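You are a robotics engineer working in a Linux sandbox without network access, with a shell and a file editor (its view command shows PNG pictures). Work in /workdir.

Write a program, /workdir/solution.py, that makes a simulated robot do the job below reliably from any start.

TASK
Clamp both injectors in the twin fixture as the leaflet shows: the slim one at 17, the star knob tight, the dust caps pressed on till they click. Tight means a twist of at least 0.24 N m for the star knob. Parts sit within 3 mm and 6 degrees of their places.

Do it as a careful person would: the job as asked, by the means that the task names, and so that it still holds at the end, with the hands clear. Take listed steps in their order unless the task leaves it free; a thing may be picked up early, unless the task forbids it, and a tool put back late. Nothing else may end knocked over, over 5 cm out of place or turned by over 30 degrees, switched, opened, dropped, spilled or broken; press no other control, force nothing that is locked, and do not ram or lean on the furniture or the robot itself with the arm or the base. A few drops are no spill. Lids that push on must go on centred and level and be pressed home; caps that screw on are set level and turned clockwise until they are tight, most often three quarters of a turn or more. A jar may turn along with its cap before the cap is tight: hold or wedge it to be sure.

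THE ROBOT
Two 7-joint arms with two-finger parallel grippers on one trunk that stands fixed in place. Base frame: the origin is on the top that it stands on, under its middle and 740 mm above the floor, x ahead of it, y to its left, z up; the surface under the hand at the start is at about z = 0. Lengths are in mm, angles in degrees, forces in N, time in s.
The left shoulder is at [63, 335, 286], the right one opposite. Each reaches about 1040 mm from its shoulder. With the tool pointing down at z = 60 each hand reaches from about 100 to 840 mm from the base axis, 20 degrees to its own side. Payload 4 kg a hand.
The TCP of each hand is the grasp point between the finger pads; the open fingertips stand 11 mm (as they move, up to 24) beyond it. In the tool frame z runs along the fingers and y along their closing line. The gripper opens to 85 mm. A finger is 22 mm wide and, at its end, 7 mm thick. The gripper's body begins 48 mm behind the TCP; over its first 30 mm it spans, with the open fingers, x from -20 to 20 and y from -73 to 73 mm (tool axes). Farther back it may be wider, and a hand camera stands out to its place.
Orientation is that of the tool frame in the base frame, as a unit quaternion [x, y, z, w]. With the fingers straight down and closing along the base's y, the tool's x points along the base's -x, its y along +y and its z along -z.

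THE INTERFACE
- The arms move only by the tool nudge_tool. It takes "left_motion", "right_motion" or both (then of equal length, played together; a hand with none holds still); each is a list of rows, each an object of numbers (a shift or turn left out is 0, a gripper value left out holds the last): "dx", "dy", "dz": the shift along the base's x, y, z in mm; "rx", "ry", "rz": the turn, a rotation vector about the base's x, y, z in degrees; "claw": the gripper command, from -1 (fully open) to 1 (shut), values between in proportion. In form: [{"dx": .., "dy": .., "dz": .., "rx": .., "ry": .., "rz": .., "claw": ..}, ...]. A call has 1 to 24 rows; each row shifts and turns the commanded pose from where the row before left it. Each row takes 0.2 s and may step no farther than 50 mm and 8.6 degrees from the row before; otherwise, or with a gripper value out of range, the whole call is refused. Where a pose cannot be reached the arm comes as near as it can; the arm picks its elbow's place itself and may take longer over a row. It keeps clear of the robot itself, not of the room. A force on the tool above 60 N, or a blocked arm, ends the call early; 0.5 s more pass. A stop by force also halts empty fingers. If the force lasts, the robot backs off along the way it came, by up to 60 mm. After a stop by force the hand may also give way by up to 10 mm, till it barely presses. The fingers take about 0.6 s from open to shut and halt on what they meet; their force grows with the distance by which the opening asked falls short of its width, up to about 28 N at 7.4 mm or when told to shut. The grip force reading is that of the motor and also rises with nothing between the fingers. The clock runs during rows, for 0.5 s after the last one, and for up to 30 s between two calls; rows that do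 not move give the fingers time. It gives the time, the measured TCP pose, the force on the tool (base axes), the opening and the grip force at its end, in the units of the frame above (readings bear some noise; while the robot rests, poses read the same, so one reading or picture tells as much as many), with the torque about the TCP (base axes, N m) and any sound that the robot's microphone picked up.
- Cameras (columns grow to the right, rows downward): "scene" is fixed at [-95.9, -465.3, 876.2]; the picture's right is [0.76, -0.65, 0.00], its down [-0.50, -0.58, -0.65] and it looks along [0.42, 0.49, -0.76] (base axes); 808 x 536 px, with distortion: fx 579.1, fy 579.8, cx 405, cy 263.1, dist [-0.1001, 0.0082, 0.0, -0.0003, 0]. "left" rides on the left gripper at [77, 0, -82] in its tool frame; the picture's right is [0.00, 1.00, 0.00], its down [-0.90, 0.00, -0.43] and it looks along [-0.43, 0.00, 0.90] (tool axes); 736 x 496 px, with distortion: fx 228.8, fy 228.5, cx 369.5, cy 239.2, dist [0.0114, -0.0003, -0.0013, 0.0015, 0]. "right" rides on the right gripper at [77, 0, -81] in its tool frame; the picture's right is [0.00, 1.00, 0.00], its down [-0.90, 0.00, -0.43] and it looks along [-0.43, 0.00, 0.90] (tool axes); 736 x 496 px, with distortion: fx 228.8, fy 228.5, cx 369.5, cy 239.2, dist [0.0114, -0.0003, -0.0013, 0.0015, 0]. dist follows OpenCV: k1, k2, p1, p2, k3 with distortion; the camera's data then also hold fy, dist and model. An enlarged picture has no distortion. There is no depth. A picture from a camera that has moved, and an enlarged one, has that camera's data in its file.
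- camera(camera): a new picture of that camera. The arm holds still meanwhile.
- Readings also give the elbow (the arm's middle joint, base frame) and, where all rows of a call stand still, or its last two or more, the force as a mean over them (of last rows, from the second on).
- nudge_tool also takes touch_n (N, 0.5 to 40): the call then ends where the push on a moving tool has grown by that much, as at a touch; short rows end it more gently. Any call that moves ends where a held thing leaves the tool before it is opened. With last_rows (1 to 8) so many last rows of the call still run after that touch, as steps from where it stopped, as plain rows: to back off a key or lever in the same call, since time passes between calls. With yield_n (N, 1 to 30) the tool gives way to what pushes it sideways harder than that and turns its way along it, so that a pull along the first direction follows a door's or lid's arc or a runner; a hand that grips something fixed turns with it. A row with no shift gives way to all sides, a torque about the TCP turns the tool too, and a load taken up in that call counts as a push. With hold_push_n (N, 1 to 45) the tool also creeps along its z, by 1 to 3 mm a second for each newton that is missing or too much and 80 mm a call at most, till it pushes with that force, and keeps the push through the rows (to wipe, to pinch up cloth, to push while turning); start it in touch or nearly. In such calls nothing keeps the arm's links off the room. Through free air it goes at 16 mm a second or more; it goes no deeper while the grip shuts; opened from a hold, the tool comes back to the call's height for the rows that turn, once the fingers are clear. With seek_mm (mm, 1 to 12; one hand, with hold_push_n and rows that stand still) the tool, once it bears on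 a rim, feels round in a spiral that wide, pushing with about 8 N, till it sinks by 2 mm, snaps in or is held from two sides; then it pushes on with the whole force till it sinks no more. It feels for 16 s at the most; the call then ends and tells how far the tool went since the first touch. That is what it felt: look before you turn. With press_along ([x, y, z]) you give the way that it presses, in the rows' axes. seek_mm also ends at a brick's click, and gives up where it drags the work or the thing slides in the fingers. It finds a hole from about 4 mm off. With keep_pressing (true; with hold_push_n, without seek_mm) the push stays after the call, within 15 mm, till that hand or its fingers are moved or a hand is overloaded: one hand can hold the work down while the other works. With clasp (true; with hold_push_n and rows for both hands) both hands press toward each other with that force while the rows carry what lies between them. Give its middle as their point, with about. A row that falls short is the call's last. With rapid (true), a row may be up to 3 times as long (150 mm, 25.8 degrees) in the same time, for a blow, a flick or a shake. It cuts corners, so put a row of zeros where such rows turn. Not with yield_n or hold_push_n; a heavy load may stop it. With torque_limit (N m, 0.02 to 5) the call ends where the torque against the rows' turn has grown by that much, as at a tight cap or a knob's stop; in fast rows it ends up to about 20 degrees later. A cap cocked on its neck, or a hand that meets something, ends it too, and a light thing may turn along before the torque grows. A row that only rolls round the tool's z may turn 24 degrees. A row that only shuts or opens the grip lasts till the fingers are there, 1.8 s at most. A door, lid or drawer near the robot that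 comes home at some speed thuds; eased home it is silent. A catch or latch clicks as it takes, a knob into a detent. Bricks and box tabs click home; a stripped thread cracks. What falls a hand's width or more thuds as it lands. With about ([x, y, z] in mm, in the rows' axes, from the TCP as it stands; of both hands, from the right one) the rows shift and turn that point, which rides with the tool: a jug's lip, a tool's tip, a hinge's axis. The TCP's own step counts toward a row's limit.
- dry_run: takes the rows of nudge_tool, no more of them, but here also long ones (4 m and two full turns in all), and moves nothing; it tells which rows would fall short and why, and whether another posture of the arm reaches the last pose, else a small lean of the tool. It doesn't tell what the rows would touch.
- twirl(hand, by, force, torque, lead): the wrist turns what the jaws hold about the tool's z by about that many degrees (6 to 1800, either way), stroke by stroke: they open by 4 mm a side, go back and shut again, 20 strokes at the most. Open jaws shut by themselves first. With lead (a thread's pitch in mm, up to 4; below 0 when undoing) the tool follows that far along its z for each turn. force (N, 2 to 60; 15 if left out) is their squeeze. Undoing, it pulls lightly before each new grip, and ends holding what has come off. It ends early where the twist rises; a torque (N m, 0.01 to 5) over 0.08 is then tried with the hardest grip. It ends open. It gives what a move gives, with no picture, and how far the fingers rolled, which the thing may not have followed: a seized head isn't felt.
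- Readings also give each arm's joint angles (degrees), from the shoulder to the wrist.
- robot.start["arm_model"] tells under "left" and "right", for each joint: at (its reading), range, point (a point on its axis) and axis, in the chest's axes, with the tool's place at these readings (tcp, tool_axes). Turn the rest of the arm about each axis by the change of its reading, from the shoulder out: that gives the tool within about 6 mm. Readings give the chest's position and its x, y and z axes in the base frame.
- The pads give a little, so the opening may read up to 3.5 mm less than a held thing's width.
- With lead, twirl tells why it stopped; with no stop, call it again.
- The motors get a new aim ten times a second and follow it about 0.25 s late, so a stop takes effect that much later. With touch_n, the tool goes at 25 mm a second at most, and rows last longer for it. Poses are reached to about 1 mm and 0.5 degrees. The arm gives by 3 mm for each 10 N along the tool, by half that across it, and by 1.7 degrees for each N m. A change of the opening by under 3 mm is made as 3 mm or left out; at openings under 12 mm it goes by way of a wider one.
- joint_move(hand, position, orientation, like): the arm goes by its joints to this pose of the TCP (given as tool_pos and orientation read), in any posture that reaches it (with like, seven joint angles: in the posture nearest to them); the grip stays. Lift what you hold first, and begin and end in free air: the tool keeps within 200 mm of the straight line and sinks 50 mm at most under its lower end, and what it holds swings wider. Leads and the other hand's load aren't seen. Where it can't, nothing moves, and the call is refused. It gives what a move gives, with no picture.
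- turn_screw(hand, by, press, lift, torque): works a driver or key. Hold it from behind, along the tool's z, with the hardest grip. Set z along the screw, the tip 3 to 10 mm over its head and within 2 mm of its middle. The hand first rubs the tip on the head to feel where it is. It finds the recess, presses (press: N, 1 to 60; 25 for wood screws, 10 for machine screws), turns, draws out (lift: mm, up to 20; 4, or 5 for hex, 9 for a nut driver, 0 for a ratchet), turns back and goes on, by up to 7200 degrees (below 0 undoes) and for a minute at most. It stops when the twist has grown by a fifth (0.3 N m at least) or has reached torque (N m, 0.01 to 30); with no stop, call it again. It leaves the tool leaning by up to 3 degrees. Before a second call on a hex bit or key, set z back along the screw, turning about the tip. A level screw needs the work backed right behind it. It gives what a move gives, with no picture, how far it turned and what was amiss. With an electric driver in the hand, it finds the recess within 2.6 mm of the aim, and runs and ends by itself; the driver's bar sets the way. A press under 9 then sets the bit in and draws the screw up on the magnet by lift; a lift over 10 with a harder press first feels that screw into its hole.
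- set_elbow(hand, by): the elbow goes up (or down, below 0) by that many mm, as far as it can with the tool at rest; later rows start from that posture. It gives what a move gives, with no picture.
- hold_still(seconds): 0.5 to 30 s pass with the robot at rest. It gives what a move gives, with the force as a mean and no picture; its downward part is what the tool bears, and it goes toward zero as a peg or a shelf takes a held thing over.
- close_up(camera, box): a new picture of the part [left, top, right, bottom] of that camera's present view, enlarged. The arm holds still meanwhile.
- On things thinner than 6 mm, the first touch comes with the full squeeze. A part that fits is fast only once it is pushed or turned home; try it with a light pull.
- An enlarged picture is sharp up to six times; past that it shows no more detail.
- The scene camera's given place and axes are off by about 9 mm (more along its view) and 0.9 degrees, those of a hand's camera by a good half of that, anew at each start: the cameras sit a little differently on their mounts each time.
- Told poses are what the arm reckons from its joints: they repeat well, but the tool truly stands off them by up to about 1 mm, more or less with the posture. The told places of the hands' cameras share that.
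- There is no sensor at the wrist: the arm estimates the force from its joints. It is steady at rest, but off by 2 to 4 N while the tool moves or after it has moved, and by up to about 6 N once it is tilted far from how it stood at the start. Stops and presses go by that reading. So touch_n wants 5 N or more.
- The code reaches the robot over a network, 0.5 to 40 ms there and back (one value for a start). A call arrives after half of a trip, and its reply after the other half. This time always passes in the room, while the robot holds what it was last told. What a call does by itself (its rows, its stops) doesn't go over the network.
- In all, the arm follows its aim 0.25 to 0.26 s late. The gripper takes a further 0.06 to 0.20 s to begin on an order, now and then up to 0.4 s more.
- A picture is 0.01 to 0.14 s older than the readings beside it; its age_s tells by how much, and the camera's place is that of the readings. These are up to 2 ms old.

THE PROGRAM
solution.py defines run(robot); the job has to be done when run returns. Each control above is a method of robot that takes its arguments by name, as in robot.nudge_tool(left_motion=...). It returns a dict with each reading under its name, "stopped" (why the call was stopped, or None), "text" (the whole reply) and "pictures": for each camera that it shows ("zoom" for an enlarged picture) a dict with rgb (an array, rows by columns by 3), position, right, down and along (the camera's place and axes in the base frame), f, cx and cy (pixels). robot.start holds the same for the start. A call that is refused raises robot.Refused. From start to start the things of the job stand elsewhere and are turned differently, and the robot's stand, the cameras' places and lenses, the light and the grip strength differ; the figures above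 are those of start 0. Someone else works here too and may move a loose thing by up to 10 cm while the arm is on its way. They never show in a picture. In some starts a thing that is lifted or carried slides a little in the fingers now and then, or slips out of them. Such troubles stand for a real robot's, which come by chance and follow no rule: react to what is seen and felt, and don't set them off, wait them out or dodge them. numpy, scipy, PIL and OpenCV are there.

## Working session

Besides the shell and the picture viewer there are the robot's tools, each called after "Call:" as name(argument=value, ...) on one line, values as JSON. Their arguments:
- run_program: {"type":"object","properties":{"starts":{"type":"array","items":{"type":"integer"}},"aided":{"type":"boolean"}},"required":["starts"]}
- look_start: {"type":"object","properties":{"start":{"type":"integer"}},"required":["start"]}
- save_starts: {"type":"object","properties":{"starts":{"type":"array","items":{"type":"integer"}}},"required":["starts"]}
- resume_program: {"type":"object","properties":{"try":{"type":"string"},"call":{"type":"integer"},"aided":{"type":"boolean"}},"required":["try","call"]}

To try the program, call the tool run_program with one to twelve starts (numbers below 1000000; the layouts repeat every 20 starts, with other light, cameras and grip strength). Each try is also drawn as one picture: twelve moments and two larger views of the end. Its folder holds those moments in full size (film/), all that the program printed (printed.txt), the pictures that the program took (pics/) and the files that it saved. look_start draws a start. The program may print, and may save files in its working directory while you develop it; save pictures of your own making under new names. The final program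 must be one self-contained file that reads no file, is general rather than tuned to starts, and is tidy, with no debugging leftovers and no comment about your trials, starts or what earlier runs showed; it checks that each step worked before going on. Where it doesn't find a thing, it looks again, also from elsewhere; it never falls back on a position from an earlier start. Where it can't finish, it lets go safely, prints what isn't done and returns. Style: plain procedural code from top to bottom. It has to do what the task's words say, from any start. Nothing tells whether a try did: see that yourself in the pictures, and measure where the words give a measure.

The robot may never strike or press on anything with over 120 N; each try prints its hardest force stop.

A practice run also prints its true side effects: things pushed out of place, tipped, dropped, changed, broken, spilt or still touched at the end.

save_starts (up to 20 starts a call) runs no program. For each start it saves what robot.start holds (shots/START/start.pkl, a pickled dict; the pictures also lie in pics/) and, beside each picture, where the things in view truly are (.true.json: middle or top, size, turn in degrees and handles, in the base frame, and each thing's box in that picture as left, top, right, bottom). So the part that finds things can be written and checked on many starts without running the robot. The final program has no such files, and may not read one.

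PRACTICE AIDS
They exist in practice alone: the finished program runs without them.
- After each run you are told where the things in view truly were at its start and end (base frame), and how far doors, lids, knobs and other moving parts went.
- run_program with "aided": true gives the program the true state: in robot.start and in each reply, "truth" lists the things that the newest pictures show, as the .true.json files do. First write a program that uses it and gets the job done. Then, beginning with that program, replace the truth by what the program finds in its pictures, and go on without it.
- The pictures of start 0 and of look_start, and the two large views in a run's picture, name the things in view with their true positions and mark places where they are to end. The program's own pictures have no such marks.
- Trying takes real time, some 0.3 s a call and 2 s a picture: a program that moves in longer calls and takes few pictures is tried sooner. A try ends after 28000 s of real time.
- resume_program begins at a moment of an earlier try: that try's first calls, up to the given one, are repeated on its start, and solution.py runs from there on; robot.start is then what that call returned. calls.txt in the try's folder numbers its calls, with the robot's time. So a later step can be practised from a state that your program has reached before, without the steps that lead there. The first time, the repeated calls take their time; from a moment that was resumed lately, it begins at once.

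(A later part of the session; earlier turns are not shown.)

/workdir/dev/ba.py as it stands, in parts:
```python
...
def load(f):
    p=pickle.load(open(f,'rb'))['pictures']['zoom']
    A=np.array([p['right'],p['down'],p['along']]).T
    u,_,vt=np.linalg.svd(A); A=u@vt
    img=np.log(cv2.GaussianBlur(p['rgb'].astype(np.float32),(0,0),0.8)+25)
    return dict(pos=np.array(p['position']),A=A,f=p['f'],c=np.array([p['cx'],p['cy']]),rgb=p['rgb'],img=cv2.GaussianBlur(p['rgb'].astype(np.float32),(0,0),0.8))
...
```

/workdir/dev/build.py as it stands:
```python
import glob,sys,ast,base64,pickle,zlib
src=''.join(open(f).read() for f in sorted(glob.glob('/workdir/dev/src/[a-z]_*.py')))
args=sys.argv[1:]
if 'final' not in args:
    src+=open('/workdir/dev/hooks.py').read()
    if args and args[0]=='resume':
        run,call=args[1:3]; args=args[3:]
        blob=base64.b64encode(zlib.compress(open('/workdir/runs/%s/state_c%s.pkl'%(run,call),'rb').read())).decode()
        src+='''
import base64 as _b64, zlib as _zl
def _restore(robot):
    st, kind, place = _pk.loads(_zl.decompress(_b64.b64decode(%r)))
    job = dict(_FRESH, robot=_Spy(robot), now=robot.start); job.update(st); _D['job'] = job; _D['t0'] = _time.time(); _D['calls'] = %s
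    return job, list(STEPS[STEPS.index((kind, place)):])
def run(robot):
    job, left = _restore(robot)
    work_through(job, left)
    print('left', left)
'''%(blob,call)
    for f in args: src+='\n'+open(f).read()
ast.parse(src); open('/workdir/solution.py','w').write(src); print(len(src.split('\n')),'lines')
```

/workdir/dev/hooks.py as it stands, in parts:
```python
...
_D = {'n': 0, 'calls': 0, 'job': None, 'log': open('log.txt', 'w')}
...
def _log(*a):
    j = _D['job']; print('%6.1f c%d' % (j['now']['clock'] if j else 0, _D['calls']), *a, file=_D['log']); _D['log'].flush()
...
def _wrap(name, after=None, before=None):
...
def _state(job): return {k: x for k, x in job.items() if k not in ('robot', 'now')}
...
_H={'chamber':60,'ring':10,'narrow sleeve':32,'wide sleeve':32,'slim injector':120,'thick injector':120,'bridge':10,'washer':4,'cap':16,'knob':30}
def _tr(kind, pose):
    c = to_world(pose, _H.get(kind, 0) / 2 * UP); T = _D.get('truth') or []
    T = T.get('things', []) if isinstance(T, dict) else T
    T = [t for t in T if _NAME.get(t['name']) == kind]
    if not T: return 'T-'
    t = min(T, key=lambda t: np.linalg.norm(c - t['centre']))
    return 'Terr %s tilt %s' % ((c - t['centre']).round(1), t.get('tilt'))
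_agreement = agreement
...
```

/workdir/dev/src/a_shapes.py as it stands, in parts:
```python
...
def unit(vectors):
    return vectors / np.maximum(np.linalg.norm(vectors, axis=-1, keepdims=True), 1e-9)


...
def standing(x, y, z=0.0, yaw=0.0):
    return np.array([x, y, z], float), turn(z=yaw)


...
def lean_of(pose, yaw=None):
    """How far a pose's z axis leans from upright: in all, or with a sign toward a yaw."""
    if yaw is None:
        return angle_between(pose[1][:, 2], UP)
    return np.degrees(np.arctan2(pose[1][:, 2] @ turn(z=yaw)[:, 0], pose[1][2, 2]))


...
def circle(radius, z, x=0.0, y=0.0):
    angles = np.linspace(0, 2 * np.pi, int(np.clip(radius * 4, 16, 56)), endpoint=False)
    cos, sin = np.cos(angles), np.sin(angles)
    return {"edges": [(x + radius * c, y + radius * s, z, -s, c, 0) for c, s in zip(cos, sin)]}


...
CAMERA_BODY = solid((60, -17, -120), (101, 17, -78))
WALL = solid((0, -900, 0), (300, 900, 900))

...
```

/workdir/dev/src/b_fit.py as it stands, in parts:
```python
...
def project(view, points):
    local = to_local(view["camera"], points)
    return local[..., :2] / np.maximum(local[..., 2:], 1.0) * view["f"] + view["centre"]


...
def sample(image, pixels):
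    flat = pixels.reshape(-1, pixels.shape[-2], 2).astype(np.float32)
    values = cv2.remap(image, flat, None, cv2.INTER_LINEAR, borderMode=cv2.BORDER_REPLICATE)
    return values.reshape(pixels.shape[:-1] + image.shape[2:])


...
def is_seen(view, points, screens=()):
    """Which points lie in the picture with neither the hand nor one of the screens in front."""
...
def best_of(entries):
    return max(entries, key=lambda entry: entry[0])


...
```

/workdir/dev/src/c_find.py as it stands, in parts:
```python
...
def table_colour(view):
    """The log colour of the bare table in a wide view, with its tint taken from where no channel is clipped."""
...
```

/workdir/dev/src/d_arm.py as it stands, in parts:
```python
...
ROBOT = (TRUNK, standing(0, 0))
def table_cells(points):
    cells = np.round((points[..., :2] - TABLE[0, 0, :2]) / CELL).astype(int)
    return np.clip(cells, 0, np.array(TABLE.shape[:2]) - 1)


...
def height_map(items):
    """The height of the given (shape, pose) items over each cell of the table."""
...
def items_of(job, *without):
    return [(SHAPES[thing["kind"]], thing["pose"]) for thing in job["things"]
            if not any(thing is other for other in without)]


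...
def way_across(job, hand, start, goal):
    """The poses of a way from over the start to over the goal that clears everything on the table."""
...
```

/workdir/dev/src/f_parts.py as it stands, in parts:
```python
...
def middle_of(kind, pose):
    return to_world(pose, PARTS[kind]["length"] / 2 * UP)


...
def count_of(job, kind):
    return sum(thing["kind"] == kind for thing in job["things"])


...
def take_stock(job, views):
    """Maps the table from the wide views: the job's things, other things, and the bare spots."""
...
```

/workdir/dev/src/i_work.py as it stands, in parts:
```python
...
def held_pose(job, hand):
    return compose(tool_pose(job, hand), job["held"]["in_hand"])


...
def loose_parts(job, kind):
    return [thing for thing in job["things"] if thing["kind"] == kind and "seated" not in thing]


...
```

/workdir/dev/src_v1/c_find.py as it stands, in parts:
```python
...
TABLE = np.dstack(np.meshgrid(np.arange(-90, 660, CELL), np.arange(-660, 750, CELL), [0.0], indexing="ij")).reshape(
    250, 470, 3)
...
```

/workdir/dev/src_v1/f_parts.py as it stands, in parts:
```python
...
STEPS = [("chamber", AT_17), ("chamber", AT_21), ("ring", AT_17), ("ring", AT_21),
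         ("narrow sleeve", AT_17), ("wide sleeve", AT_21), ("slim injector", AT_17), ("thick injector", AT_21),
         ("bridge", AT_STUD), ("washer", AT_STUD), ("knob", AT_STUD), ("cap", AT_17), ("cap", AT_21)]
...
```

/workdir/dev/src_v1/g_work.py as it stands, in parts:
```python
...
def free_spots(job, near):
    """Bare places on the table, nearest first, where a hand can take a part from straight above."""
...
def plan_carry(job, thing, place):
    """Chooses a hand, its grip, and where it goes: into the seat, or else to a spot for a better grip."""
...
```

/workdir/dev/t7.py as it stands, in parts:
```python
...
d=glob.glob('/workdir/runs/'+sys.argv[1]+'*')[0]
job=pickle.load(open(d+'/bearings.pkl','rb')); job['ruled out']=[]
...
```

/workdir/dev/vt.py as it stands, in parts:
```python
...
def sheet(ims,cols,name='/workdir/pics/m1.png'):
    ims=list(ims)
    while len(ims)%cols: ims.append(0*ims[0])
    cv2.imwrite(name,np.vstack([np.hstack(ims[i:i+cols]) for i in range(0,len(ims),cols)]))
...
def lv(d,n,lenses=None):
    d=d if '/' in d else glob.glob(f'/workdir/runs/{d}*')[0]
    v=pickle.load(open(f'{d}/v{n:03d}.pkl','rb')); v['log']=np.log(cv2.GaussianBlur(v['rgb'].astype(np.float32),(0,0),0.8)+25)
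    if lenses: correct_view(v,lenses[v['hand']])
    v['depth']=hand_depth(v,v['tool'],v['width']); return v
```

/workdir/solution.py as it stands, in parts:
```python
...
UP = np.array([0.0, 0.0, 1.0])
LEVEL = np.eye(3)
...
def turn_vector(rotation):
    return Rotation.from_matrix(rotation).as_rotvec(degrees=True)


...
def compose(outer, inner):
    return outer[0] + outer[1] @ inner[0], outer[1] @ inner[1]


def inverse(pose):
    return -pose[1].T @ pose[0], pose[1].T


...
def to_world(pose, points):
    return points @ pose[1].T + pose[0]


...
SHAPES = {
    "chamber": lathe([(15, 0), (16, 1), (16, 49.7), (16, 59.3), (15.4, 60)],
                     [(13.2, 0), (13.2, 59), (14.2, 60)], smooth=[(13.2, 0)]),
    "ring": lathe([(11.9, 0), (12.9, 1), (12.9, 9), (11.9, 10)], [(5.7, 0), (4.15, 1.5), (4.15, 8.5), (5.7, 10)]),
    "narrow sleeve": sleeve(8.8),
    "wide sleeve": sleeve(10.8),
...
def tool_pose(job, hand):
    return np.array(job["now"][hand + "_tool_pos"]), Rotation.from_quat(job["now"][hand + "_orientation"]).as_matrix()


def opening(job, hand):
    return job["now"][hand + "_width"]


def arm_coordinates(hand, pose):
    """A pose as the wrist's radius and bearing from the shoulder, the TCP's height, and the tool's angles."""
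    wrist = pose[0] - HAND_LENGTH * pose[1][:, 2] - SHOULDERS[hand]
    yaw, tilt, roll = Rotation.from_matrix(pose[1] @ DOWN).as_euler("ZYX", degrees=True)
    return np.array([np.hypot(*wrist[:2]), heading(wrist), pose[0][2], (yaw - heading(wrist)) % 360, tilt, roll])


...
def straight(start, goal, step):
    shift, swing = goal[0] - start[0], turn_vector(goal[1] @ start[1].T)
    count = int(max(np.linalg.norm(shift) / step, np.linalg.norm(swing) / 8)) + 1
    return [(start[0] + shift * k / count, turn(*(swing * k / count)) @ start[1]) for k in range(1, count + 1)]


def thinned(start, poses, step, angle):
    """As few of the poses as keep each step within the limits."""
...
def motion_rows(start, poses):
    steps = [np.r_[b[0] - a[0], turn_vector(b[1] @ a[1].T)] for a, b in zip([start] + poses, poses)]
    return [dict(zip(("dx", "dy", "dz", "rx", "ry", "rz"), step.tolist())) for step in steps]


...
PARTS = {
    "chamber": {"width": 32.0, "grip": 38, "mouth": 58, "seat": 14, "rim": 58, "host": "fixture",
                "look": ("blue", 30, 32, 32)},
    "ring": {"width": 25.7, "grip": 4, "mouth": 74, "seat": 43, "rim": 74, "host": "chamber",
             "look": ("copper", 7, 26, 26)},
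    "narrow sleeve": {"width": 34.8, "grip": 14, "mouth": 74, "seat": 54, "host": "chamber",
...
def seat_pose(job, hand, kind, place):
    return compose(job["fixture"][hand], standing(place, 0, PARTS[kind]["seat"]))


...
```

```bash
cd /workdir && cat dev/src/i_work.py dev/src/z_run.py dev/hooks.py; cat dev/sm.py dev/lg.sh dev/vf.py dev/vt.py
```

```text
# ---------------------------------------------------------------- handling a part

TOUCH = 7.0


def held_pose(job, hand):
    return compose(tool_pose(job, hand), job["held"]["in_hand"])


def is_holding(job, hand):
    """Tells by the opening whether the part is still in the fingers, and notes it as lost if not."""
    thing = job["held"]
    if thing and ("left the tool" in job["now"]["text"] or abs(opening(job, hand) - PARTS[thing["kind"]]["width"]) > 3):
        lose(job, thing, middle_of(thing["kind"], held_pose(job, hand)))
        job["held"] = None
        set_opening(job, hand, PARTS[thing["kind"]]["width"] + SPARE_OPENING)
    return job["held"] is not None


def let_go(job, hand, height):
    set_opening(job, hand, PARTS[job["held"]["kind"]]["width"] + 10)
    job["held"] = None
    rise(job, hand, height, 20)


def lift_off(thing):
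    """How far a part has to rise straight before it is free."""
    return 56 if "injector" in thing["kind"] and is_level(thing["pose"]) else 15


def pick_up(job, plan, thing):
    """Takes a part as planned, if it is still where the plan has it."""
    hand, kind, expected = plan["hand"], thing["kind"], thing["pose"]
    set_opening(job, hand, PARTS[kind]["width"] + SPARE_OPENING)
    if not travel(job, hand, shifted(plan["pick"], HOVER * UP)):
        return False
    if not measure_resting(job, hand, thing, 12):
        lose(job, thing, middle_of(kind, expected))
        return False
    if np.linalg.norm(thing["pose"][0] - expected[0]) > 7 or is_level(thing["pose"]) != is_level(expected):
        job["tried"].pop()
        return False
    goal = grip_pose(kind, thing["pose"], *plan["grip"])
    glide(job, hand, shifted(goal, (HOVER - 10) * UP))
    glide(job, hand, goal, 5, touch_n=9)
    if tool_pose(job, hand)[0][2] > goal[0][2] + 3 or not measure_resting(job, hand, thing, 4):
        rise(job, hand, HOVER)
        return False
    settle(job, hand, grip_pose(kind, thing["pose"], *plan["grip"]))
    set_opening(job, hand, 0)
    job["held"] = thing
    thing["in_hand"] = compose(inverse(tool_pose(job, hand)), thing["pose"])
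    if not is_holding(job, hand):
        rise(job, hand, HOVER)
        return False
    rise(job, hand, lift_off(thing), 8)
    return is_holding(job, hand)


def carrying_pose(job, hand, target):
    """The tool's pose, turned as little as can be, that brings the held part to a target pose."""
    axes, tool = held_pose(job, hand)[1], tool_pose(job, hand)
    righting = turn(*(unit(np.cross(axes[:, 2], target[1][:, 2])) * angle_between(axes[:, 2], target[1][:, 2])))
    if job["held"]["kind"] == "bridge":
        righting = turn(z=(heading(target[1][:, 0]) - heading(axes[:, 0]) + 90) % 180 - 90) @ righting
    return target[0] - righting @ tool[1] @ job["held"]["in_hand"][0], righting @ tool[1]


def set_down(job, hand, end, target):
    """Carries the held part to where it is to rest, lowers it until it touches, and lets go."""
    thing = job["held"]
    kind, height = thing["kind"], lift_off(dict(thing, pose=target)) + 20
    arrived = travel(job, hand, shifted(end, height * UP))
    if not (is_holding(job, hand) and arrived):
        return
    measure_held(take_picture(job, hand, corners_of(kind, held_pose(job, hand), 10)), thing)
    goal = kept_above(kind, carrying_pose(job, hand, target), 0)
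    for pose, step, options in ((shifted(goal, (height - 10) * UP), 10, {}), (shifted(goal, -5 * UP), 3, {"touch_n": TOUCH})):
        glide(job, hand, pose, step, **options)
        if not is_holding(job, hand):
            return
    thing["pose"] = target
    let_go(job, hand, HOVER)


def line_up(job, hand, place):
    """Measures the held part and its seat, and returns the seat's pose once the part hangs straight over it."""
    thing = job["held"]
    kind, part = thing["kind"], PARTS[thing["kind"]]
    for _ in range(4):
        over = held_pose(job, hand)
        mouth = np.r_[over[0][:2], part["mouth"] - 10] + grid((25, 25, 0), 25)
        view = take_picture(job, hand, np.r_[corners_of(kind, over, 8), corners_of(kind, shifted(over, -15 * UP)), mouth])
        if not measure_held(view, thing):
            return None
        target = measure_target(job, view, thing, place)
        goal = carrying_pose(job, hand, shifted(target, (part["mouth"] + 30 - part["seat"]) * UP))
        change = compose(inverse(tool_pose(job, hand)), goal)
        if np.linalg.norm(turn_vector(change[1])) < 2.5 and np.linalg.norm(change[0]) < 6:
            return target
        glide(job, hand, goal, 10)
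        if not is_holding(job, hand):
            return None
    return None


def lower_into_seat(job, hand, place):
    """Lowers the held part until it touches, and tells whether that is at the height of its seat."""
    kind = job["held"]["kind"]
    part = PARTS[kind]
    for attempt in range(4):
        target = line_up(job, hand, place)
        if target is None:
            return False
        seated = carrying_pose(job, hand, shifted(target, THREAD_DEPTH * (kind == "knob") * UP))
        home = kept_above(kind, seated, part.get("rim", 0))
        above = shifted(carrying_pose(job, hand, target), (part["mouth"] + 4 - part["seat"]) * UP)
        glide(job, hand, shifted(above, 6 * UP), 10)
        glide(job, hand, above, 5, touch_n=TOUCH)
        settle(job, hand, above)
        for push in (TOUCH, 14.0, None)[:2 + (attempt > 0)]:
            if not is_holding(job, hand):
                return False
            if push:
                glide(job, hand, shifted(home, -4 * UP), 3, touch_n=push)
            else:
                feel_for_hole(job, hand)
            if tool_pose(job, hand)[0][2] < home[0][2] + (3.0 if kind == "cap" else 1.6):
                return is_holding(job, hand)
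        glide(job, hand, shifted(above, 26 * UP), 8)
        if not is_holding(job, hand):
            return False
    return False


def feel_for_hole(job, hand):
    """Lets the held part, which bears on a rim, feel round for the way in."""
    job["now"] = job["robot"].nudge_tool(**{hand + "_motion": [{}, {}]}, hold_push_n=10, seek_mm=4, press_along=[0, 0, -1])


def press_cap(job, hand):
    """Pushes the held cap on until it clicks."""
    for _ in range(4):
        if "snap" in job["heard"] or not is_holding(job, hand):
            break
        glide(job, hand, shifted(tool_pose(job, hand), -5 * UP), 1, touch_n=16)
    return "snap" in job["heard"]


def tighten_knob(job, hand):
    """Turns the knob down its thread until the twist is well over what counts as tight."""
    for _ in range(6):
        job["now"] = job["robot"].twirl(hand=hand, by=720, force=15, torque=0.4, lead=1.5)
        if "torque asked" in job["now"]["text"]:
            return True
    return False


def fit_part(job, plan, place):
    """Carries the held part to its seat, puts it in, and checks it there."""
    hand, thing = plan["hand"], job["held"]
    kind = thing["kind"]
    height = PARTS[kind]["mouth"] + 30 - compose(plan["end"], thing["in_hand"])[0][2]
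    arrived = travel(job, hand, shifted(plan["end"], height * UP))
    job["heard"] = ""
    if not (is_holding(job, hand) and arrived and lower_into_seat(job, hand, place)):
        return
    fast = press_cap(job, hand) if kind == "cap" else tighten_knob(job, hand) if kind == "knob" else True
    if job["held"]:
        let_go(job, hand, 50)
        if is_seated(job, hand, thing, place) and fast:
            thing["seated"] = place
        else:
            lose(job, thing, thing["pose"][0])


# ---------------------------------------------------------------- the job

def loose_parts(job, kind):
    return [thing for thing in job["things"] if thing["kind"] == kind and "seated" not in thing]


def is_done(job, kind, place):
    return any(thing["kind"] == kind and thing.get("seated") == place for thing in job["things"])


def find_what_is_missing(job, kind):
    """Looks near by for each part that has just gone, and everywhere if the needed kind isn't at hand."""
    for lost in [lost for lost in job["lost"] if not lost["looks"]]:
        look_again(job, lost)
    if not loose_parts(job, kind) and count_of(job, kind) < sum(other == kind for other, _ in STEPS):
        if kind in HOLDER_OF and not any(lost["kind"] == kind and lost["looks"] % 2 for lost in job["lost"]):
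            look_for_holder(job, kind)
        if not loose_parts(job, kind):
            if not any(lost["kind"] == kind for lost in job["lost"]):
                job["lost"].append({"kind": kind, "pose": None, "near": job["fixture"]["left"][0], "looks": 1})
            look_again(job, next(lost for lost in job["lost"] if lost["kind"] == kind))


def do_step(job, kind, place):
    """Gets one part into its seat, in as many carries as that takes."""
    misses = 0
    for _ in range(24):
        find_what_is_missing(job, kind)
        if is_done(job, kind, place) or misses > 2 or job["held"]:
            break
        options = ((thing, plan_carry(job, thing, place)) for thing in loose_parts(job, kind))
        thing, plan = next((option for option in options if option[1]), (None, None))
        if plan is None:
            misses += 1
            for thing in loose_parts(job, kind):
                lose(job, thing, middle_of(kind, thing["pose"]))
        elif pick_up(job, plan, thing):
            if plan["target"] is None:
                fit_part(job, plan, place)
            else:
                set_down(job, plan["hand"], plan["end"], plan["target"])
            if job["held"]:
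                set_down(job, plan["hand"], plan["pick"], thing["pose"])
            if is_done(job, kind, place):
                break
    return is_done(job, kind, place)


def new_job(robot):
    """Everything that is known about the robot and the table."""
    lenses = {hand: {"f": picture["f"], "centre": np.array([picture["cx"], picture["cy"]]),
                     "size": np.array(picture["rgb"].shape[1::-1]), "bias": np.zeros(3), "errors": np.zeros(7)}
              for hand, picture in robot.start["pictures"].items() if hand in SHOULDERS}
    return {"robot": robot, "now": robot.start, "heard": "", "parked": set(), "lenses": lenses, "fixture": {},
            "things": [], "held": None, "lost": [], "tried": [], "wall": standing(TABLE[..., 0].max(), 0),
            "clutter": np.zeros(TABLE.shape[:2], np.float32)}


def work_through(job, steps):
    while steps and do_step(job, *steps[0]):
        steps.pop(0)


def run(robot):
    job = new_job(robot)
    views = get_bearings(job)
    left = list(STEPS)
    if views:
        take_stock(job, views)
        work_through(job, left)
    print("Not done:", left)


# ======================= DEV HOOKS
import pickle as _pk, time as _time, sys as _sys
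np.set_printoptions(precision=2, suppress=True, linewidth=220)
_D = {'n': 0, 'calls': 0, 'job': None, 'log': open('log.txt', 'w')}
_STD = ('clock', 'tool_pos', 'orientation', 'contact_force', 'moment', 'width', 'grasp_force', 'joint angles', 'elbow', 'chest', 'joints allow', 'mean force', 'stops so far', 'truth', 'times; it has')
def _log(*a):
    j = _D['job']; print('%6.1f c%d' % (j['now']['clock'] if j else 0, _D['calls']), *a, file=_D['log']); _D['log'].flush()
class _Spy:
    def __init__(s, r): s._r = r; s.start = r.start; s.Refused = r.Refused
    def __getattr__(s, name):
        def f(**kw):
            _D['calls'] += 1
            try: r = getattr(s._r, name)(**kw)
            except s.Refused as e:
                _log('  REFUSED', name, str(e)[:300]); raise
            if r.get('truth'): _D['truth'] = r['truth']
            ex = [l[:330] for l in r['text'].split('\n') if l.strip() and not any(k in l.split(':')[0] for k in _STD)]
            if ex and name != 'close_up' and 'every row is in reach' not in ex[0]: _log('  <' + name, _sys._getframe(2).f_code.co_name, ex)
            return r
        return f
def _slim(v): return {k: ({} if k == 'fields' else x) for k, x in v.items() if k not in ('log', 'depth')}
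def _wrap(name, after=None, before=None):
    if name not in globals(): return
    f = globals()[name]
    def g(*a, **k):
        if before: before(*a, **k)
        r = f(*a, **k)
        if after: after(r, *a, **k)
        return r
    globals()[name] = g
_new_job = new_job
def new_job(robot):
    _D['job'] = _new_job(_Spy(robot)); _D['t0'] = _time.time(); return _D['job']
def _pic(v, job, hand, points=None):
    _D['n'] += 1; v['n'] = _D['n']; v['truth'] = _D.get('truth'); v['by'] = _sys._getframe(2).f_code.co_name; v['clock'] = job['now']['clock']
    _pk.dump(_slim(v), open('v%03d.pkl' % _D['n'], 'wb')); _D['view'] = v
_wrap('take_picture', _pic)
def _cal(r, job, hand, rough):
    p = job['fixture'].get(hand); L = job['lenses'][hand]
    _log('calib', hand, [v['n'] for v in r], 'bias', L['bias'], 'err', L['errors'][:6], round(L['errors'][6], 4), p and (p[0], round(heading(p[1][:, 0]), 2), [round(float(agreement([v], FIXTURE, p)[0]), 2) for v in r], [(refine([v], FIXTURE, p, (1, 1, 0, 0, 0, 0), .8)[0] - p[0])[:2] for v in r]))
_wrap('calibrate', _cal)
def _state(job): return {k: x for k, x in job.items() if k not in ('robot', 'now')}
def _bear(r, job):
    _log('bearings', r and [v['n'] for v in r], {h: round(heading(p[1][:, 0])) for h, p in job['fixture'].items()}); _pk.dump(_state(job), open('bearings.pkl', 'wb'))
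_wrap('get_bearings', _bear)
def _trav(r, job, hand, goal):
    if not r: _log('TRAVEL FAILED', hand, goal[0], tool_pose(job, hand)[0], job['now'][hand + '_joint angles'])
_wrap('travel', _trav)
_NAME={'spray chamber':'chamber','nozzle seat ring':'ring','narrow clamping sleeve':'narrow sleeve','wide clamping sleeve':'wide sleeve','slim injector':'slim injector','thick injector':'thick injector','clamp bridge':'bridge','clamp washer':'washer','inlet dust cap':'cap','star knob':'knob'}
_H={'chamber':60,'ring':10,'narrow sleeve':32,'wide sleeve':32,'slim injector':120,'thick injector':120,'bridge':10,'washer':4,'cap':16,'knob':30}
def _tr(kind, pose):
    c = to_world(pose, _H.get(kind, 0) / 2 * UP); T = _D.get('truth') or []
    T = T.get('things', []) if isinstance(T, dict) else T
    T = [t for t in T if _NAME.get(t['name']) == kind]
    if not T: return 'T-'
    t = min(T, key=lambda t: np.linalg.norm(c - t['centre']))
    return 'Terr %s tilt %s' % ((c - t['centre']).round(1), t.get('tilt'))
_agreement = agreement
def agreement(views, shape, pose, screens=()):
    r = _agreement(views, shape, pose, screens); _D['agree'] = (round(float(r[0]), 2), r[1]); _D['pose'] = pose
    by = _sys._getframe(1).f_code.co_name
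    if by.startswith(('measure', 'is_', 'find_fallen', 'examine')):
        kind = next((k for k, s in SHAPES.items() if s is shape), '?'); _D.setdefault('fits', []).append((views[0]['n'], by, kind, pose, _D['agree'], [(next((k for k, s in SHAPES.items() if s is a), None), b) for a, b in screens]))
        _pk.dump(_D['fits'], open('fits.pkl', 'wb'))
    return r
def _lean(pose): return round(float(angle_between(pose[1][:, 2], UP)), 1)
def _ms(r, job, hand, thing, span): _log('  standing v%d' % _D['n'], thing['kind'], r, _D['agree'], _D['pose'][0], _tr(thing['kind'], _D['pose']), 'vs tool', to_local(tool_pose(job, hand), _D['pose'][0])[:2])
_wrap('measure_standing', _ms)
def _mh0(view, thing): _D['ih'] = thing['in_hand']; _pk.dump(thing, open('ih%03d.pkl' % view['n'], 'wb'))
def _mh(r, view, thing):
    ih = compose(inverse(view['tool']), _D['pose']); c = _H[thing['kind']] / 2 * UP
    _log('  held v%d' % view['n'], r, _D['agree'], 'slid', to_world(ih, c) - to_world(_D['ih'], c), 'rot', turn_vector(ih[1] @ _D['ih'][1].T), _tr(thing['kind'], _D['pose']), 'w', view['width'])
_wrap('measure_held', _mh, _mh0)
def _mt(r, job, view, thing, place): _log('  target', _D['agree'], (r[0] - seat_pose(job, view['hand'], thing['kind'], place)[0])[:2])
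_wrap('measure_target', _mt)
def _is(r, job, hand, thing, place): _log('  seated v%d' % _D['n'], r, _D['agree'], _D['pose'][0] - seat_pose(job, hand, thing['kind'], place)[0], _lean(_D['pose']), _tr(thing['kind'], _D['pose']))
_wrap('is_seated', _is)
def _pl(r, job, thing, place): _log(' plan', r and (r['hand'], 'cost', round(float(r['cost'])), 'pick', arm_coordinates(r['hand'], r['pick']).round().astype(int).tolist(), 'end', arm_coordinates(r['hand'], r['end']).round().astype(int).tolist(), r['spot']))
_wrap('plan_carry', _pl)
def _pu(r, job, plan, thing): _log(' pick', r, 'w', opening(job, plan['hand']), job['now'][plan['hand'] + '_grasp_force'], np.round(job['now'][plan['hand'] + '_joint angles']).astype(int).tolist())
_wrap('pick_up', _pu)
def _gl(r, job, hand, goal, step=30, **o):
    if o and job['held']: _log('  push', o, r, 'foot', round(foot_height(job, hand, job['held']), 1), 'xy', (tool_pose(job, hand)[0] - goal[0])[:2], 'F', job['now'][hand + '_contact_force'], 'w', opening(job, hand))
_wrap('glide', _gl)
def _st0(job, kind, place):
    _log('STEP', kind, place, 'real %d' % (_time.time() - _D['t0'])); _pk.dump((_state(job), kind, place), open('state_c%d.pkl' % _D['calls'], 'wb'))
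def _st(r, job, kind, place):
    if not r: _log('STEP FAILED', kind, place)
_wrap('do_step', _st, _st0)
def _sp(r, job, views, wanted): _log('spot', [v['n'] for v in views], 'missing', r, [(t['kind'], t['pose'][0][:2].round().astype(int).tolist()) for t in job['things'] if len(wanted) > 1 or t['kind'] in wanted])
_wrap('spot_things', _sp)
_FRESH = {}
# anomalies only
import sys,glob,re,numpy as np
def arr(s): return np.array([float(x) for x in s.replace(',',' ').split()])
for pat in sys.argv[1:]:
  for d in sorted(glob.glob('/workdir/runs/'+pat+'*')):
    out=[];step='';npush=0;last=''
    try: L=open(d+'/log.txt').read().split('\n')
    except: continue
    for l in L:
        if not l.strip(): continue
        t=l.split(); c=t[1]; b=' '.join(t[2:]); last=t[0]
        b=b.replace('[ ','[').replace(' ]',']')
        def say(x): out.append('  %s %s: %s'%(c,step,x[:200]))
        if b.startswith('STEP FAILED'): say(b)
        elif b.startswith('STEP'): step=re.sub(r' real.*','',b[5:]).replace('.0',''); npush=0
        elif b.startswith('calib'):
            if 'None' in b: say(b)
        elif b.startswith('spot'):
            if 'missing []' not in b or step: say(b)
        elif b.startswith('plan'):
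            m=re.search(r"'cost', (\d+)",b)
            if not m or int(m[1])>55: say(b.replace("'",""))
        elif b.startswith('standing'):
            m=re.search(r'(True|False) \(([\d.-]+)',b); e=re.search(r'Terr \[(.*?)\]',b)
            if m[1]=='False' or float(m[2])<.55 or (e and abs(arr(e[1])).max()>2.4): say(b)
        elif b.startswith('held'):
            m=re.search(r'(True|False) \(([\d.-]+).*slid \[(.*?)\] rot \[(.*?)\]',b); e=re.search(r'Terr \[(.*?)\]',b)
            if m[1]=='False' or float(m[2])<.52 or abs(arr(m[3])).max()>2 or abs(arr(m[4])).max()>2.5 or (e and abs(arr(e[1])).max()>2.4): say(b)
        elif b.startswith('target'):
            m=re.search(r'\(([\d.-]+), (\d+)\) \[(.*?)\]',b)
            if float(m[1])<.5 or abs(arr(m[3])).max()>1.4: say(b)
        elif b.startswith('push'):
            if "14" in b[:22]: say(b)
        elif b.startswith('seated'):
            m=re.search(r'(True|False) \(([\d.-]+), \d+\) \[(.*?)\]',b)
            if m[1]=='False' or float(m[2])<.5 or abs(arr(m[3])).max()>2: say(b)
        elif b.startswith('pick'):
            if 'False' in b: say(b)
        elif b.startswith('<'):
            if ('changed by as much' in b and 'heard' not in b) or ('snap' in b and step.startswith('cap')) or 'fingers rolled: 720' in b: continue
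            if 'twirl' in b and 'torque asked' in b: continue
            say(b.replace("the force on the tool changed by as much as was asked; the commanded pose now lies on the row's line, as far along as the tool got","TOUCH"))
        elif b.startswith('bearings'):
            if 'None' in b: say(b)
        else: say(b)
    print(d.split('/')[-1],last); print('\n'.join(out))
#!/bin/bash
# lg.sh RUN [from-line-regex]
f=$(ls -d /workdir/runs/$1*)/log.txt
grep -v -e calib -e bearings -e 'changed by as much as was asked' $f | sed -n "/${2:-STEP}/,\$p" | sed -e 's/^ *//; s/  */ /g; s/\[ /[/g; s/ \]/]/g' | cut -c1-${3:-170}
# usage: vf.py RUN n1 n2 ...  -> overlays of the logged fits on those views
exec(open('/workdir/dev/vt.py').read())
d=glob.glob('/workdir/runs/'+sys.argv[1]+'*')[0]
fits=pickle.load(open(d+'/fits.pkl','rb')); ims=[]
for n in map(int,sys.argv[2:]):
    v=lv(d,n); F=list({f[1]:f for f in fits if f[0]==n}.values())
    im=v['rgb'][:,:,::-1].copy()
    for f in F:
        e=outline(v,SHAPES[f[2]],f[3],[(SHAPES[a],b) for a,b in f[5] if a])
        if len(e):
            for p in project(v,to_world(f[3],e[:,:3])): cv2.circle(im,(int(p[0]*16),int(p[1]*16)),14,(0,255,0) if f[1]!='measure_target' else (255,0,255),-1,cv2.LINE_AA,4)
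    cv2.putText(im,'v%d %s'%(n,[(f[2],f[4][0]) for f in F]),(4,16),0,.5,(255,0,0),1)
    ims.append(im)
sheet(ims,min(2,len(ims)))
import sys,pickle,glob,time
src=''.join(open(f).read() for f in sorted(glob.glob('/workdir/dev/src/[a-z]_*.py')))
exec(compile(src,'core','exec'))
np.set_printoptions(precision=2,suppress=True,linewidth=200)
def oldview(f,X=None,fs=0):
    q=pickle.load(open(f,'rb')); p=q['pictures']['zoom']; h=q['hand']; r=q['r']
    A=np.array([p['right'],p['down'],p['along']]).T; u,_,vt=np.linalg.svd(A); A=u@vt
    cam=(np.array(p['position']),A)
    if X is not None: cam=compose(cam,(np.array(X[:3]),turn(*X[3:])))
    v=dict(rgb=p['rgb'],log=np.log(cv2.GaussianBlur(p['rgb'].astype(np.float32),(0,0),0.8)+25),camera=cam,f=p['f']*(1+fs),centre=np.array([p['cx'],p['cy']]),fields={},
       tool=(np.array(r[h+'_tool_pos']),Rot_(r[h+'_orientation'])),r=r,side=h)
    v['depth']=hand_depth(v,v['tool'],r[h+'_width']); return v
def Rot_(q): return Rotation.from_quat(q).as_matrix()
def overlay(view,items,screens=(),crop=None,zoom=1,text=''):
    im=(255*(view['rgb']/255)**.75).astype(np.uint8)[:,:,::-1].copy()
    if zoom!=1: im=cv2.resize(im,None,fx=zoom,fy=zoom,interpolation=cv2.INTER_CUBIC)
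    for k,(shape,pose) in enumerate(items):
        e=outline(view,shape,pose,screens)
        if not len(e): continue
        for u in (project(view,to_world(pose,e[:,:3]))+.5)*zoom-.5: cv2.circle(im,(int(u[0]*16),int(u[1]*16)),16,[(0,255,0),(255,0,255),(255,255,0)][k%3],-1,cv2.LINE_AA,4)
    if crop is not None:
        u=project(view,np.array(crop[0],float))*zoom; s=crop[1]*scale_at(view,np.array(crop[0],float))*zoom
        im=cv2.warpAffine(im,np.array([[1,0,s-u[0]],[0,1,s-u[1]]],float)*(crop[2]/2/s),(crop[2],crop[2]),flags=cv2.INTER_AREA)
    im=np.ascontiguousarray(im[::-1,::-1]); cv2.putText(im,text,(4,16),0,.5,(255,0,255),1,cv2.LINE_AA)
    return im
def sheet(ims,cols,name='/workdir/pics/m1.png'):
    ims=list(ims)
    while len(ims)%cols: ims.append(0*ims[0])
    cv2.imwrite(name,np.vstack([np.hstack(ims[i:i+cols]) for i in range(0,len(ims),cols)]))
XL=[2.8,-1.07,-5.29,-0.07,-0.13,-0.35]
NAME={'spray chamber':'chamber','nozzle seat ring':'ring','narrow clamping sleeve':'narrow sleeve','wide clamping sleeve':'wide sleeve','slim injector':'slim injector','thick injector':'thick injector','clamp bridge':'bridge','clamp washer':'washer','inlet dust cap':'cap','star knob':'knob'}
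def truth(n):
    import json
    out=[]
    for f in glob.glob(f'/workdir/shots/{n%20}/pics/*.true.json'):
        for t in json.load(open(f))['things']:
            if not any(o['name']==t['name'] and o['centre']==t['centre'] for o in out): out.append(t)
    return out
def sviews(n):
    d=glob.glob(f'/workdir/runs/01[23]_start{n}')[0]
    return [oldview(f'{d}/s{k}.pkl') for k in range(7)]
def lv(d,n,lenses=None):
    d=d if '/' in d else glob.glob(f'/workdir/runs/{d}*')[0]
    v=pickle.load(open(f'{d}/v{n:03d}.pkl','rb')); v['log']=np.log(cv2.GaussianBlur(v['rgb'].astype(np.float32),(0,0),0.8)+25)
    if lenses: correct_view(v,lenses[v['hand']])
    v['depth']=hand_depth(v,v['tool'],v['width']); return v
```

```bash
cd /workdir && python3 - <<'EOF'
s=open('dev/hooks.py').read()
a=s.index("_agreement = agreement")
s=s[:a]+'''_agreement = agreement
def agreement(views, shape, pose, screens=()):
    r = _agreement(views, shape, pose, screens); _D['agree'] = (round(float(r[0]), 2), r[1]); _D['pose'] = pose; _D['screens'] = screens
    return r
def _kindof(shape): return next((k for k, s in SHAPES.items() if s is shape), None)
def _keep(by, kind, pose, score):
    _D.setdefault('fits', []).append((_D['n'], by, kind, pose, (round(float(score), 2), 0), [(_kindof(a), b) for a, b in _D.get('screens', ())]))
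    _pk.dump(_D['fits'], open('fits.pkl', 'wb'))
def _lean(pose): return round(float(lean_of(pose)), 1)
def _fr(r, view, kind, pose, span, screens, settled=True): _D.setdefault('fr', []).append(r)
_wrap('fit_resting', _fr)
def _ms0(*a, **k): _D['fr'] = []
def _ms(r, job, hand, thing, span, least=0.42):
    score, pose = best_of(_D['fr']); pose = thing['pose'] if r else pose; _keep('measure_resting', thing['kind'], pose, score)
    _log('  standing v%d' % _D['n'], thing['kind'], r, (round(float(score), 2), 0), pose[0], 'lean', _lean(pose), _tr(thing['kind'], pose), _sys._getframe(2).f_code.co_name)
_wrap('measure_resting', _ms, _ms0)
def _mh0(view, thing): _D['ih'] = thing['in_hand']; _pk.dump(thing, open('ih%03d.pkl' % view['n'], 'wb'))
def _mh(r, view, thing):
    ih = compose(inverse(view['tool']), _D['pose']); c = _H[thing['kind']] / 2 * UP; _keep('measure_held', thing['kind'], _D['pose'], _D['agree'][0])
    _log('  held v%d' % view['n'], r, _D['agree'], 'slid', to_world(ih, c) - to_world(_D['ih'], c), 'rot', turn_vector(ih[1] @ _D['ih'][1].T), _tr(thing['kind'], _D['pose']), 'w', view['width'])
_wrap('measure_held', _mh, _mh0)
def _mt(r, job, view, thing, place): _log('  target', _D['agree'], (r[0] - seat_pose(job, view['hand'], thing['kind'], place)[0])[:2])
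_wrap('measure_target', _mt)
def _is(r, job, hand, thing, place):
    _keep('is_seated', thing['kind'], _D['pose'], _D['agree'][0])
    _log('  seated v%d' % _D['n'], r, _D['agree'], _D['pose'][0] - seat_pose(job, hand, thing['kind'], place)[0], _lean(_D['pose']), _tr(thing['kind'], _D['pose']))
_wrap('is_seated', _is)
def _t0(*a, **k): _D['cpu'] = _time.process_time()
def _cpu(): return 'cpu %.1f' % (_time.process_time() - _D['cpu'])
def _ex(r, job, hand, kind, point):
    _keep('examine', kind, r[1], r[0]); _log('  examine v%d' % _D['n'], kind, point.round(), round(float(r[0]), 2), middle_of(kind, r[1]), 'lean', _lean(r[1]), _tr(kind, r[1]), _cpu())
_wrap('examine', _ex, _t0)
def _fl0(job, hand, lost, thorough): _pk.dump((_state(job), lost), open('lost_v%03d.pkl' % (_D['n'] + 1), 'wb')); _D['wide'] = _D['n'] + 1
def _fl(r, job, hand, lost, thorough): _log(' find_lost v%d' % _D['wide'], lost['kind'], hand, r and (r['pose'][0].round(), _lean(r['pose']), r.get('seated')), '' if r else _tr(lost['kind'], (lost['near'], LEVEL)))
_wrap('find_lost', _fl, _fl0)
def _lo(r, job, thing, near): _log(' LOSE', thing['kind'], np.round(near), _sys._getframe(3).f_code.co_name)
_wrap('lose', _lo)
def _sd(r, job, hand, end, target): _log(' set_down', target[0].round(), _lean(target), 'still held' if job['held'] else '')
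_wrap('set_down', _sd)
def _pl0(job, thing, place): _t0(); _pk.dump((_state(job), thing['kind'], place), open('state_c%d.pkl' % _D['calls'], 'wb'))
def _pl(r, job, thing, place): _log(' plan', r and (r['hand'], 'cost', round(float(r['cost'])), 'pick', arm_coordinates(r['hand'], r['pick']).round().astype(int).tolist(), 'lift', r['grip'][2], 'end', arm_coordinates(r['hand'], r['end']).round().astype(int).tolist(), r['target'] and ('TO', r['target'][0].round().tolist(), _lean(r['target']))), _cpu())
_wrap('plan_carry', _pl, _pl0)
def _pu(r, job, plan, thing): _log(' pick', r, 'w', opening(job, plan['hand']), job['now'][plan['hand'] + '_grasp_force'], np.round(job['now'][plan['hand'] + '_joint angles']).astype(int).tolist())
_wrap('pick_up', _pu)
def _gl(r, job, hand, goal, step=30, **o):
    if o and job['held']: _log('  push', o, r, 'foot', round(held_pose(job, hand)[0][2], 1), 'xy', (tool_pose(job, hand)[0] - goal[0])[:2], 'F', job['now'][hand + '_contact_force'], 'w', opening(job, hand))
_wrap('glide', _gl)
def _st0(job, kind, place):
    _log('STEP', kind, place, 'real %d' % (_time.time() - _D['t0'])); _pk.dump((_state(job), kind, place), open('state_c%d.pkl' % _D['calls'], 'wb'))
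def _st(r, job, kind, place):
    if not r: _log('STEP FAILED', kind, place)
_wrap('do_step', _st, _st0)
def _sp(r, job, views, wanted):
    missing = [k for k in set(wanted) if count_of(job, k) < list(wanted).count(k)]
    _log('spot', [v['n'] for v in views], 'missing', missing, [(t['kind'], t['pose'][0][:2].round().astype(int).tolist()) for t in job['things'] if len(wanted) > 1 or t['kind'] in wanted])
_wrap('spot_things', _sp)
_FRESH = {}
'''
open('dev/hooks.py','w').write(s)
s=open('dev/sm.py').read()
s=s.replace("if not m or int(m[1])>55:","if not m or int(m[1])>55 or 'TO' in b or float(b.split()[-1])>8:")
s=s.replace("if m[1]=='False' or float(m[2])<.55 or (e","if 'find_lost' in b and m[1]=='False': continue\n            if m[1]=='False' or float(m[2])<.55 or (e")
open('dev/sm.py','w').write(s)
EOF
cat > dev/drop.py <<'EOF'

# ---- forced drops (dev only)
import random as _rnd
_DROP = {'done': set(), 'rng': None}
_travel0 = travel
def travel(job, hand, goal):
    held = job['held']
    if _DROP['rng'] is None: _DROP['rng'] = _rnd.Random(int(job['fixture'].get('left', [[0]])[0][0] * 1000) + 1) if job['fixture'] else None
    if held and _sys._getframe(1).f_code.co_name == 'fit_part' and held['kind'] not in _DROP['done']:
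        _DROP['done'].add(held['kind'])
        if held['kind'] in _KINDS and _DROP['rng'].random() < _CHANCE:
            start = tool_pose(job, hand); way = way_across(job, hand, start, goal); share = _DROP['rng'].uniform(*_SHARE)
            way = way[:max(2, int(len(way) * share))]
            across = thinned(way[0], [pose for a, b in zip(way, way[1:]) for pose in straight(a, b, 15)], 45, 8.3)
            rows = motion_rows(start, straight(start, way[0], 35) + way[:1] + across)
            rows[max(0, len(rows) - 2)]['claw'] = float(np.clip(1 - 2 * (PARTS[held['kind']]['width'] + 8) / 85, -1, 1))
            for first in range(0, len(rows), 24): job['now'] = job['robot'].nudge_tool(**{hand + '_motion': rows[first:first + 24]})
            job['now'] = job['robot'].hold_still(seconds=0.5)
            _log('FORCED DROP', held['kind'], round(share, 2), held_pose(job, hand)[0].round())
            return False
    return _travel0(job, hand, goal)
_KINDS, _CHANCE, _SHARE = set(PARTS), 0.4, (0.05, 0.9)
EOF
python3 dev/build.py && python3 -m pyflakes solution.py 2>/dev/null | head; ls runs | tail -15; cat dev/t7.py
```

```text
1808 lines
015_start40
015_start41
015_start42
016_start40
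016_start41
016_start42
017_start43
017_start44
017_start45
017_start46
017_start47
017_start48
017_start49
017_start50
017_start51
exec(open('/workdir/dev/vt.py').read())
d=glob.glob('/workdir/runs/'+sys.argv[1]+'*')[0]
job=pickle.load(open(d+'/bearings.pkl','rb')); job['ruled out']=[]
V=[lv(d,n,job['lenses']) for n in (1,2,3,4,5,12,13,14,15)]
t0=time.time(); take_stock(job,V); print(time.time()-t0)
for t in job['things']: print(t['kind'],t['pose'][0],round(heading(t['pose'][1][:,0])))
can_visit=lambda *a:True; make_way_for=lambda *a:None
for kind,place in STEPS:
    t0=time.time(); th=loose_part(job,kind); p=plan_carry(job,th,place)
    print(kind,p and (p['hand'],round(p['cost']),arm_coordinates(p['hand'],p['pick']).round(),arm_coordinates(p['hand'],p['end']).round(),p['spot']),round(time.time()-t0,1))
    th['seated']=True; th['pose']=seat_pose(job,'left',kind,place)
```

```bash
cd /workdir && cat > dev/t7.py <<'EOF'
# offline: stock taking and planning from a run's survey views
exec(open('/workdir/dev/vt.py').read())
can_visit=lambda *a:True; make_way_for=lambda *a:None
for run in sys.argv[1:]:
    d=glob.glob('/workdir/runs/'+run+'*')[0]
    job=dict(lost=[],tried=[],wall=standing(747,0),clutter=np.zeros(TABLE.shape[:2],np.float32)); job.update(pickle.load(open(d+'/bearings.pkl','rb')))
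    ns=eval([l for l in open(d+'/log.txt') if 'bearings' in l][0].split('bearings ')[1].split(']')[0]+']')
    V=[lv(d,n,job['lenses']) for n in ns]
    for v in V: v['table']=table_colour(V[0] if v['hand']=='left' else V[5])
    t0=time.time(); take_stock(job,V); print(run,'stock %.1f s'%(time.time()-t0),len(job['things']),'clutter',(job['clutter']>0).sum(),'wall',job['wall'][0][0].round())
    out=[]
    for kind,place in STEPS:
        t0=time.time(); L=loose_parts(job,kind)
        if not L: print('  MISSING',kind); continue
        th=L[0]; p=plan_carry(job,th,place)
        s=(kind[:6],p and (p['hand'][0],round(p['cost']),p['grip'][1],p['grip'][2],p['target'] and 'VIA'),round(time.time()-t0,1))
        if not p or p['cost']>45 or p['target'] or s[2]>5: out.append((s,th['pose'][0].round()))
        th['seated']=place; th['pose']=seat_pose(job,'left',kind,place)
    for o in out: print('  ',*o)
EOF
nproc; for r in 017_start43 017_start48 017_start51 017_start44; do python3 dev/t7.py $r & done; wait
```

```text
2Traceback (most recent call last):
  File "/workdir/dev/t7.py", line 10, in <module>
    t0=time.time(); take_stock(job,V); print(run,'stock %.1f s'%(time.time()-t0),len(job['things']),'clutter',(job['clutter']>0).sum(),'wall',job['wall'][0][0].round())
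                    ~~~~~~~~~~^^^^^^^
  File "core", line 1049, in take_stock
  File "core", line 1025, in spot_things
  File "core", line 1014, in free_cells
  File "core", line 680, in height_map
  File "core", line 199, in solid_corners
KeyError: 'lathes'
Traceback (most recent call last):
  File "/workdir/dev/t7.py", line 10, in <module>
    t0=time.time(); take_stock(job,V); print(run,'stock %.1f s'%(time.time()-t0),len(job['things']),'clutter',(job['clutter']>0).sum(),'wall',job['wall'][0][0].round())
                    ~~~~~~~~~~^^^^^^^
  File "core", line 1049, in take_stock
  File "core", line 1025, in spot_things
  File "core", line 1014, in free_cells
  File "core", line 680, in height_map
  File "core", line 199, in solid_corners
KeyError: 'lathes'
Traceback (most recent call last):
  File "/workdir/dev/t7.py", line 10, in <module>
    t0=time.time(); take_stock(job,V); print(run,'stock %.1f s'%(time.time()-t0),len(job['things']),'clutter',(job['clutter']>0).sum(),'wall',job['wall'][0][0].round())
                    ~~~~~~~~~~^^^^^^^
  File "core", line 1049, in take_stock
  File "core", line 1025, in spot_things
  File "core", line 1014, in free_cells
  File "core", line 680, in height_map
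  File "core", line 199, in solid_corners
KeyError: 'lathes'
Traceback (most recent call last):
  File "/workdir/dev/t7.py", line 10, in <module>
    t0=time.time(); take_stock(job,V); print(run,'stock %.1f s'%(time.time()-t0),len(job['things']),'clutter',(job['clutter']>0).sum(),'wall',job['wall'][0][0].round())
                    ~~~~~~~~~~^^^^^^^
  File "core", line 1049, in take_stock
  File "core", line 1025, in spot_things
  File "core", line 1014, in free_cells
  File "core", line 680, in height_map
  File "core", line 199, in solid_corners
KeyError: 'lathes'
```

```bash
cd /workdir && sed -i 's/^WALL = solid((0, -900, 0), (300, 900, 900))/WALL = join(solid((0, -900, 0), (300, 900, 900)))/' dev/src/a_shapes.py && for r in 017_start43 017_start48; do python3 dev/t7.py $r & done; wait;  for r in 017_start51 017_start44; do python3 dev/t7.py $r & done; wait
```

```text
017_start43 stock 9.6 s 18 clutter 17220 wall 726.0
017_start48 stock 9.5 s 18 clutter 11784 wall 676.0
   ('washer', ('r', 49, 0, 0, None), 0.7) [ 278. -185.   12.]
   ('cap', ('r', 42, -35, 0, 'VIA'), 0.8) [ 108. -396.    0.]
017_start44 stock 10.0 s 18 clutter 8536 wall 717.0
   ('chambe', ('r', 52, -23, 0, None), 0.6) [150. 369.   0.]
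   ('wide s', ('r', 89, -23, 0, None), 0.6) [87.  2.  0.]
017_start51 stock 9.6 s 18 clutter 8492 wall 727.0
   ('washer', ('r', 85, 0, 0, None), 0.7) [443.  28.  12.]
```

```bash
cd /workdir && cat > dev/t8.py <<'EOF'
exec(open('/workdir/dev/vt.py').read())
ims=[]
for run in sys.argv[1:]:
    d=glob.glob('/workdir/runs/'+run+'*')[0]
    job=dict(lost=[],tried=[],wall=standing(747,0),clutter=np.zeros(TABLE.shape[:2],np.float32)); job.update(pickle.load(open(d+'/bearings.pkl','rb')))
    ns=eval([l for l in open(d+'/log.txt') if 'bearings' in l][0].split('bearings ')[1].split(']')[0]+']')
    V=[lv(d,n,job['lenses']) for n in ns]
    for v in V: v['table']=table_colour(V[0] if v['hand']=='left' else V[5])
    take_stock(job,V); pickle.dump(job,open('/tmp/job_%s.pkl'%run,'wb'))
    tot=np.zeros(TABLE.shape[:2]+(3,)); w=np.full(TABLE.shape[:2],1e-3)
    for v in V:
        st=unit(v['camera'][0]-TABLE)[...,2]; tr=is_seen(v,TABLE)*(st>0.55)*st**8
        tot+=tr[...,None]*sample(v['rgb'],project(v,TABLE))[...,::-1]; w+=tr
    a=(tot/w[...,None]).astype(np.uint8)
    b=np.zeros_like(a); b[job['bare']]=(200,200,200); b[job['clutter']>0]=(0,0,255); b[height_map(items_of(job)+[ROBOT])>0]=(255,100,0)
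    for s in free_spots(job,np.array([150.,300,0])): c=table_cells(s); cv2.circle(b,(int(c[1]),int(c[0])),4,(0,160,0),-1)
    ims+=[a[::-1,::-1],b[::-1,::-1]]
sheet(ims,2)
EOF
python3 dev/t8.py 017_start43 017_start48 017_start44
```

```text
(no output)
```

View /workdir/pics/m1.png

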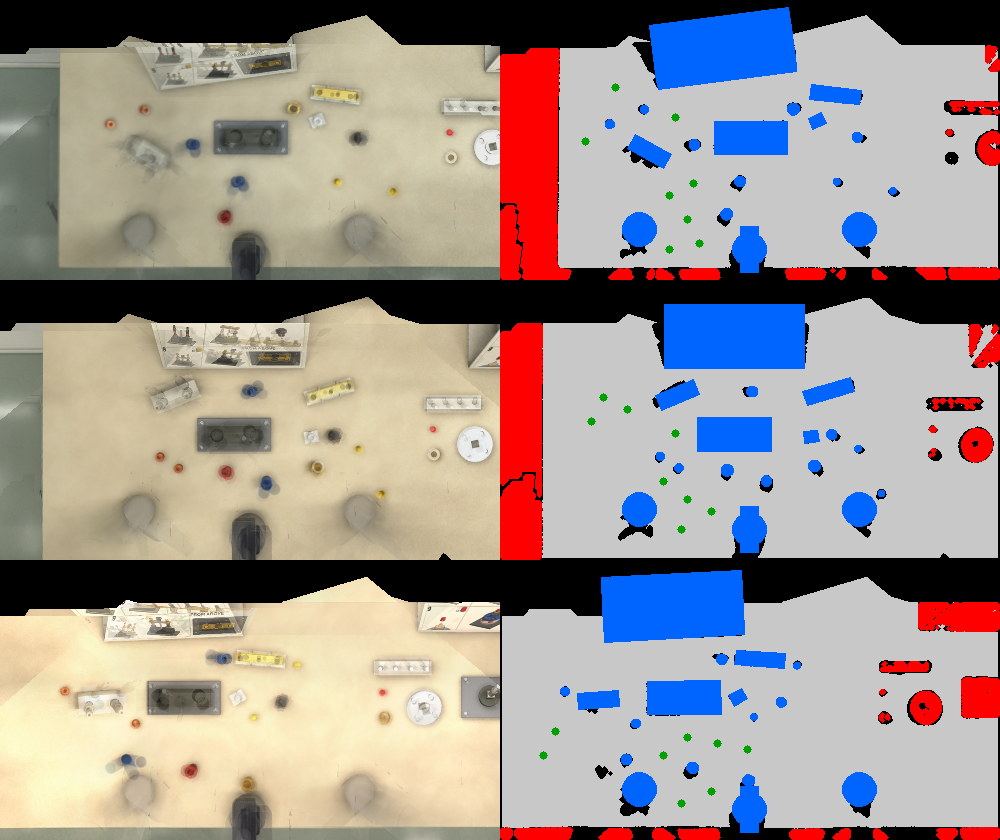

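```bash
cd /workdir && python3 dev/build.py
```

```text
1808 lines
```

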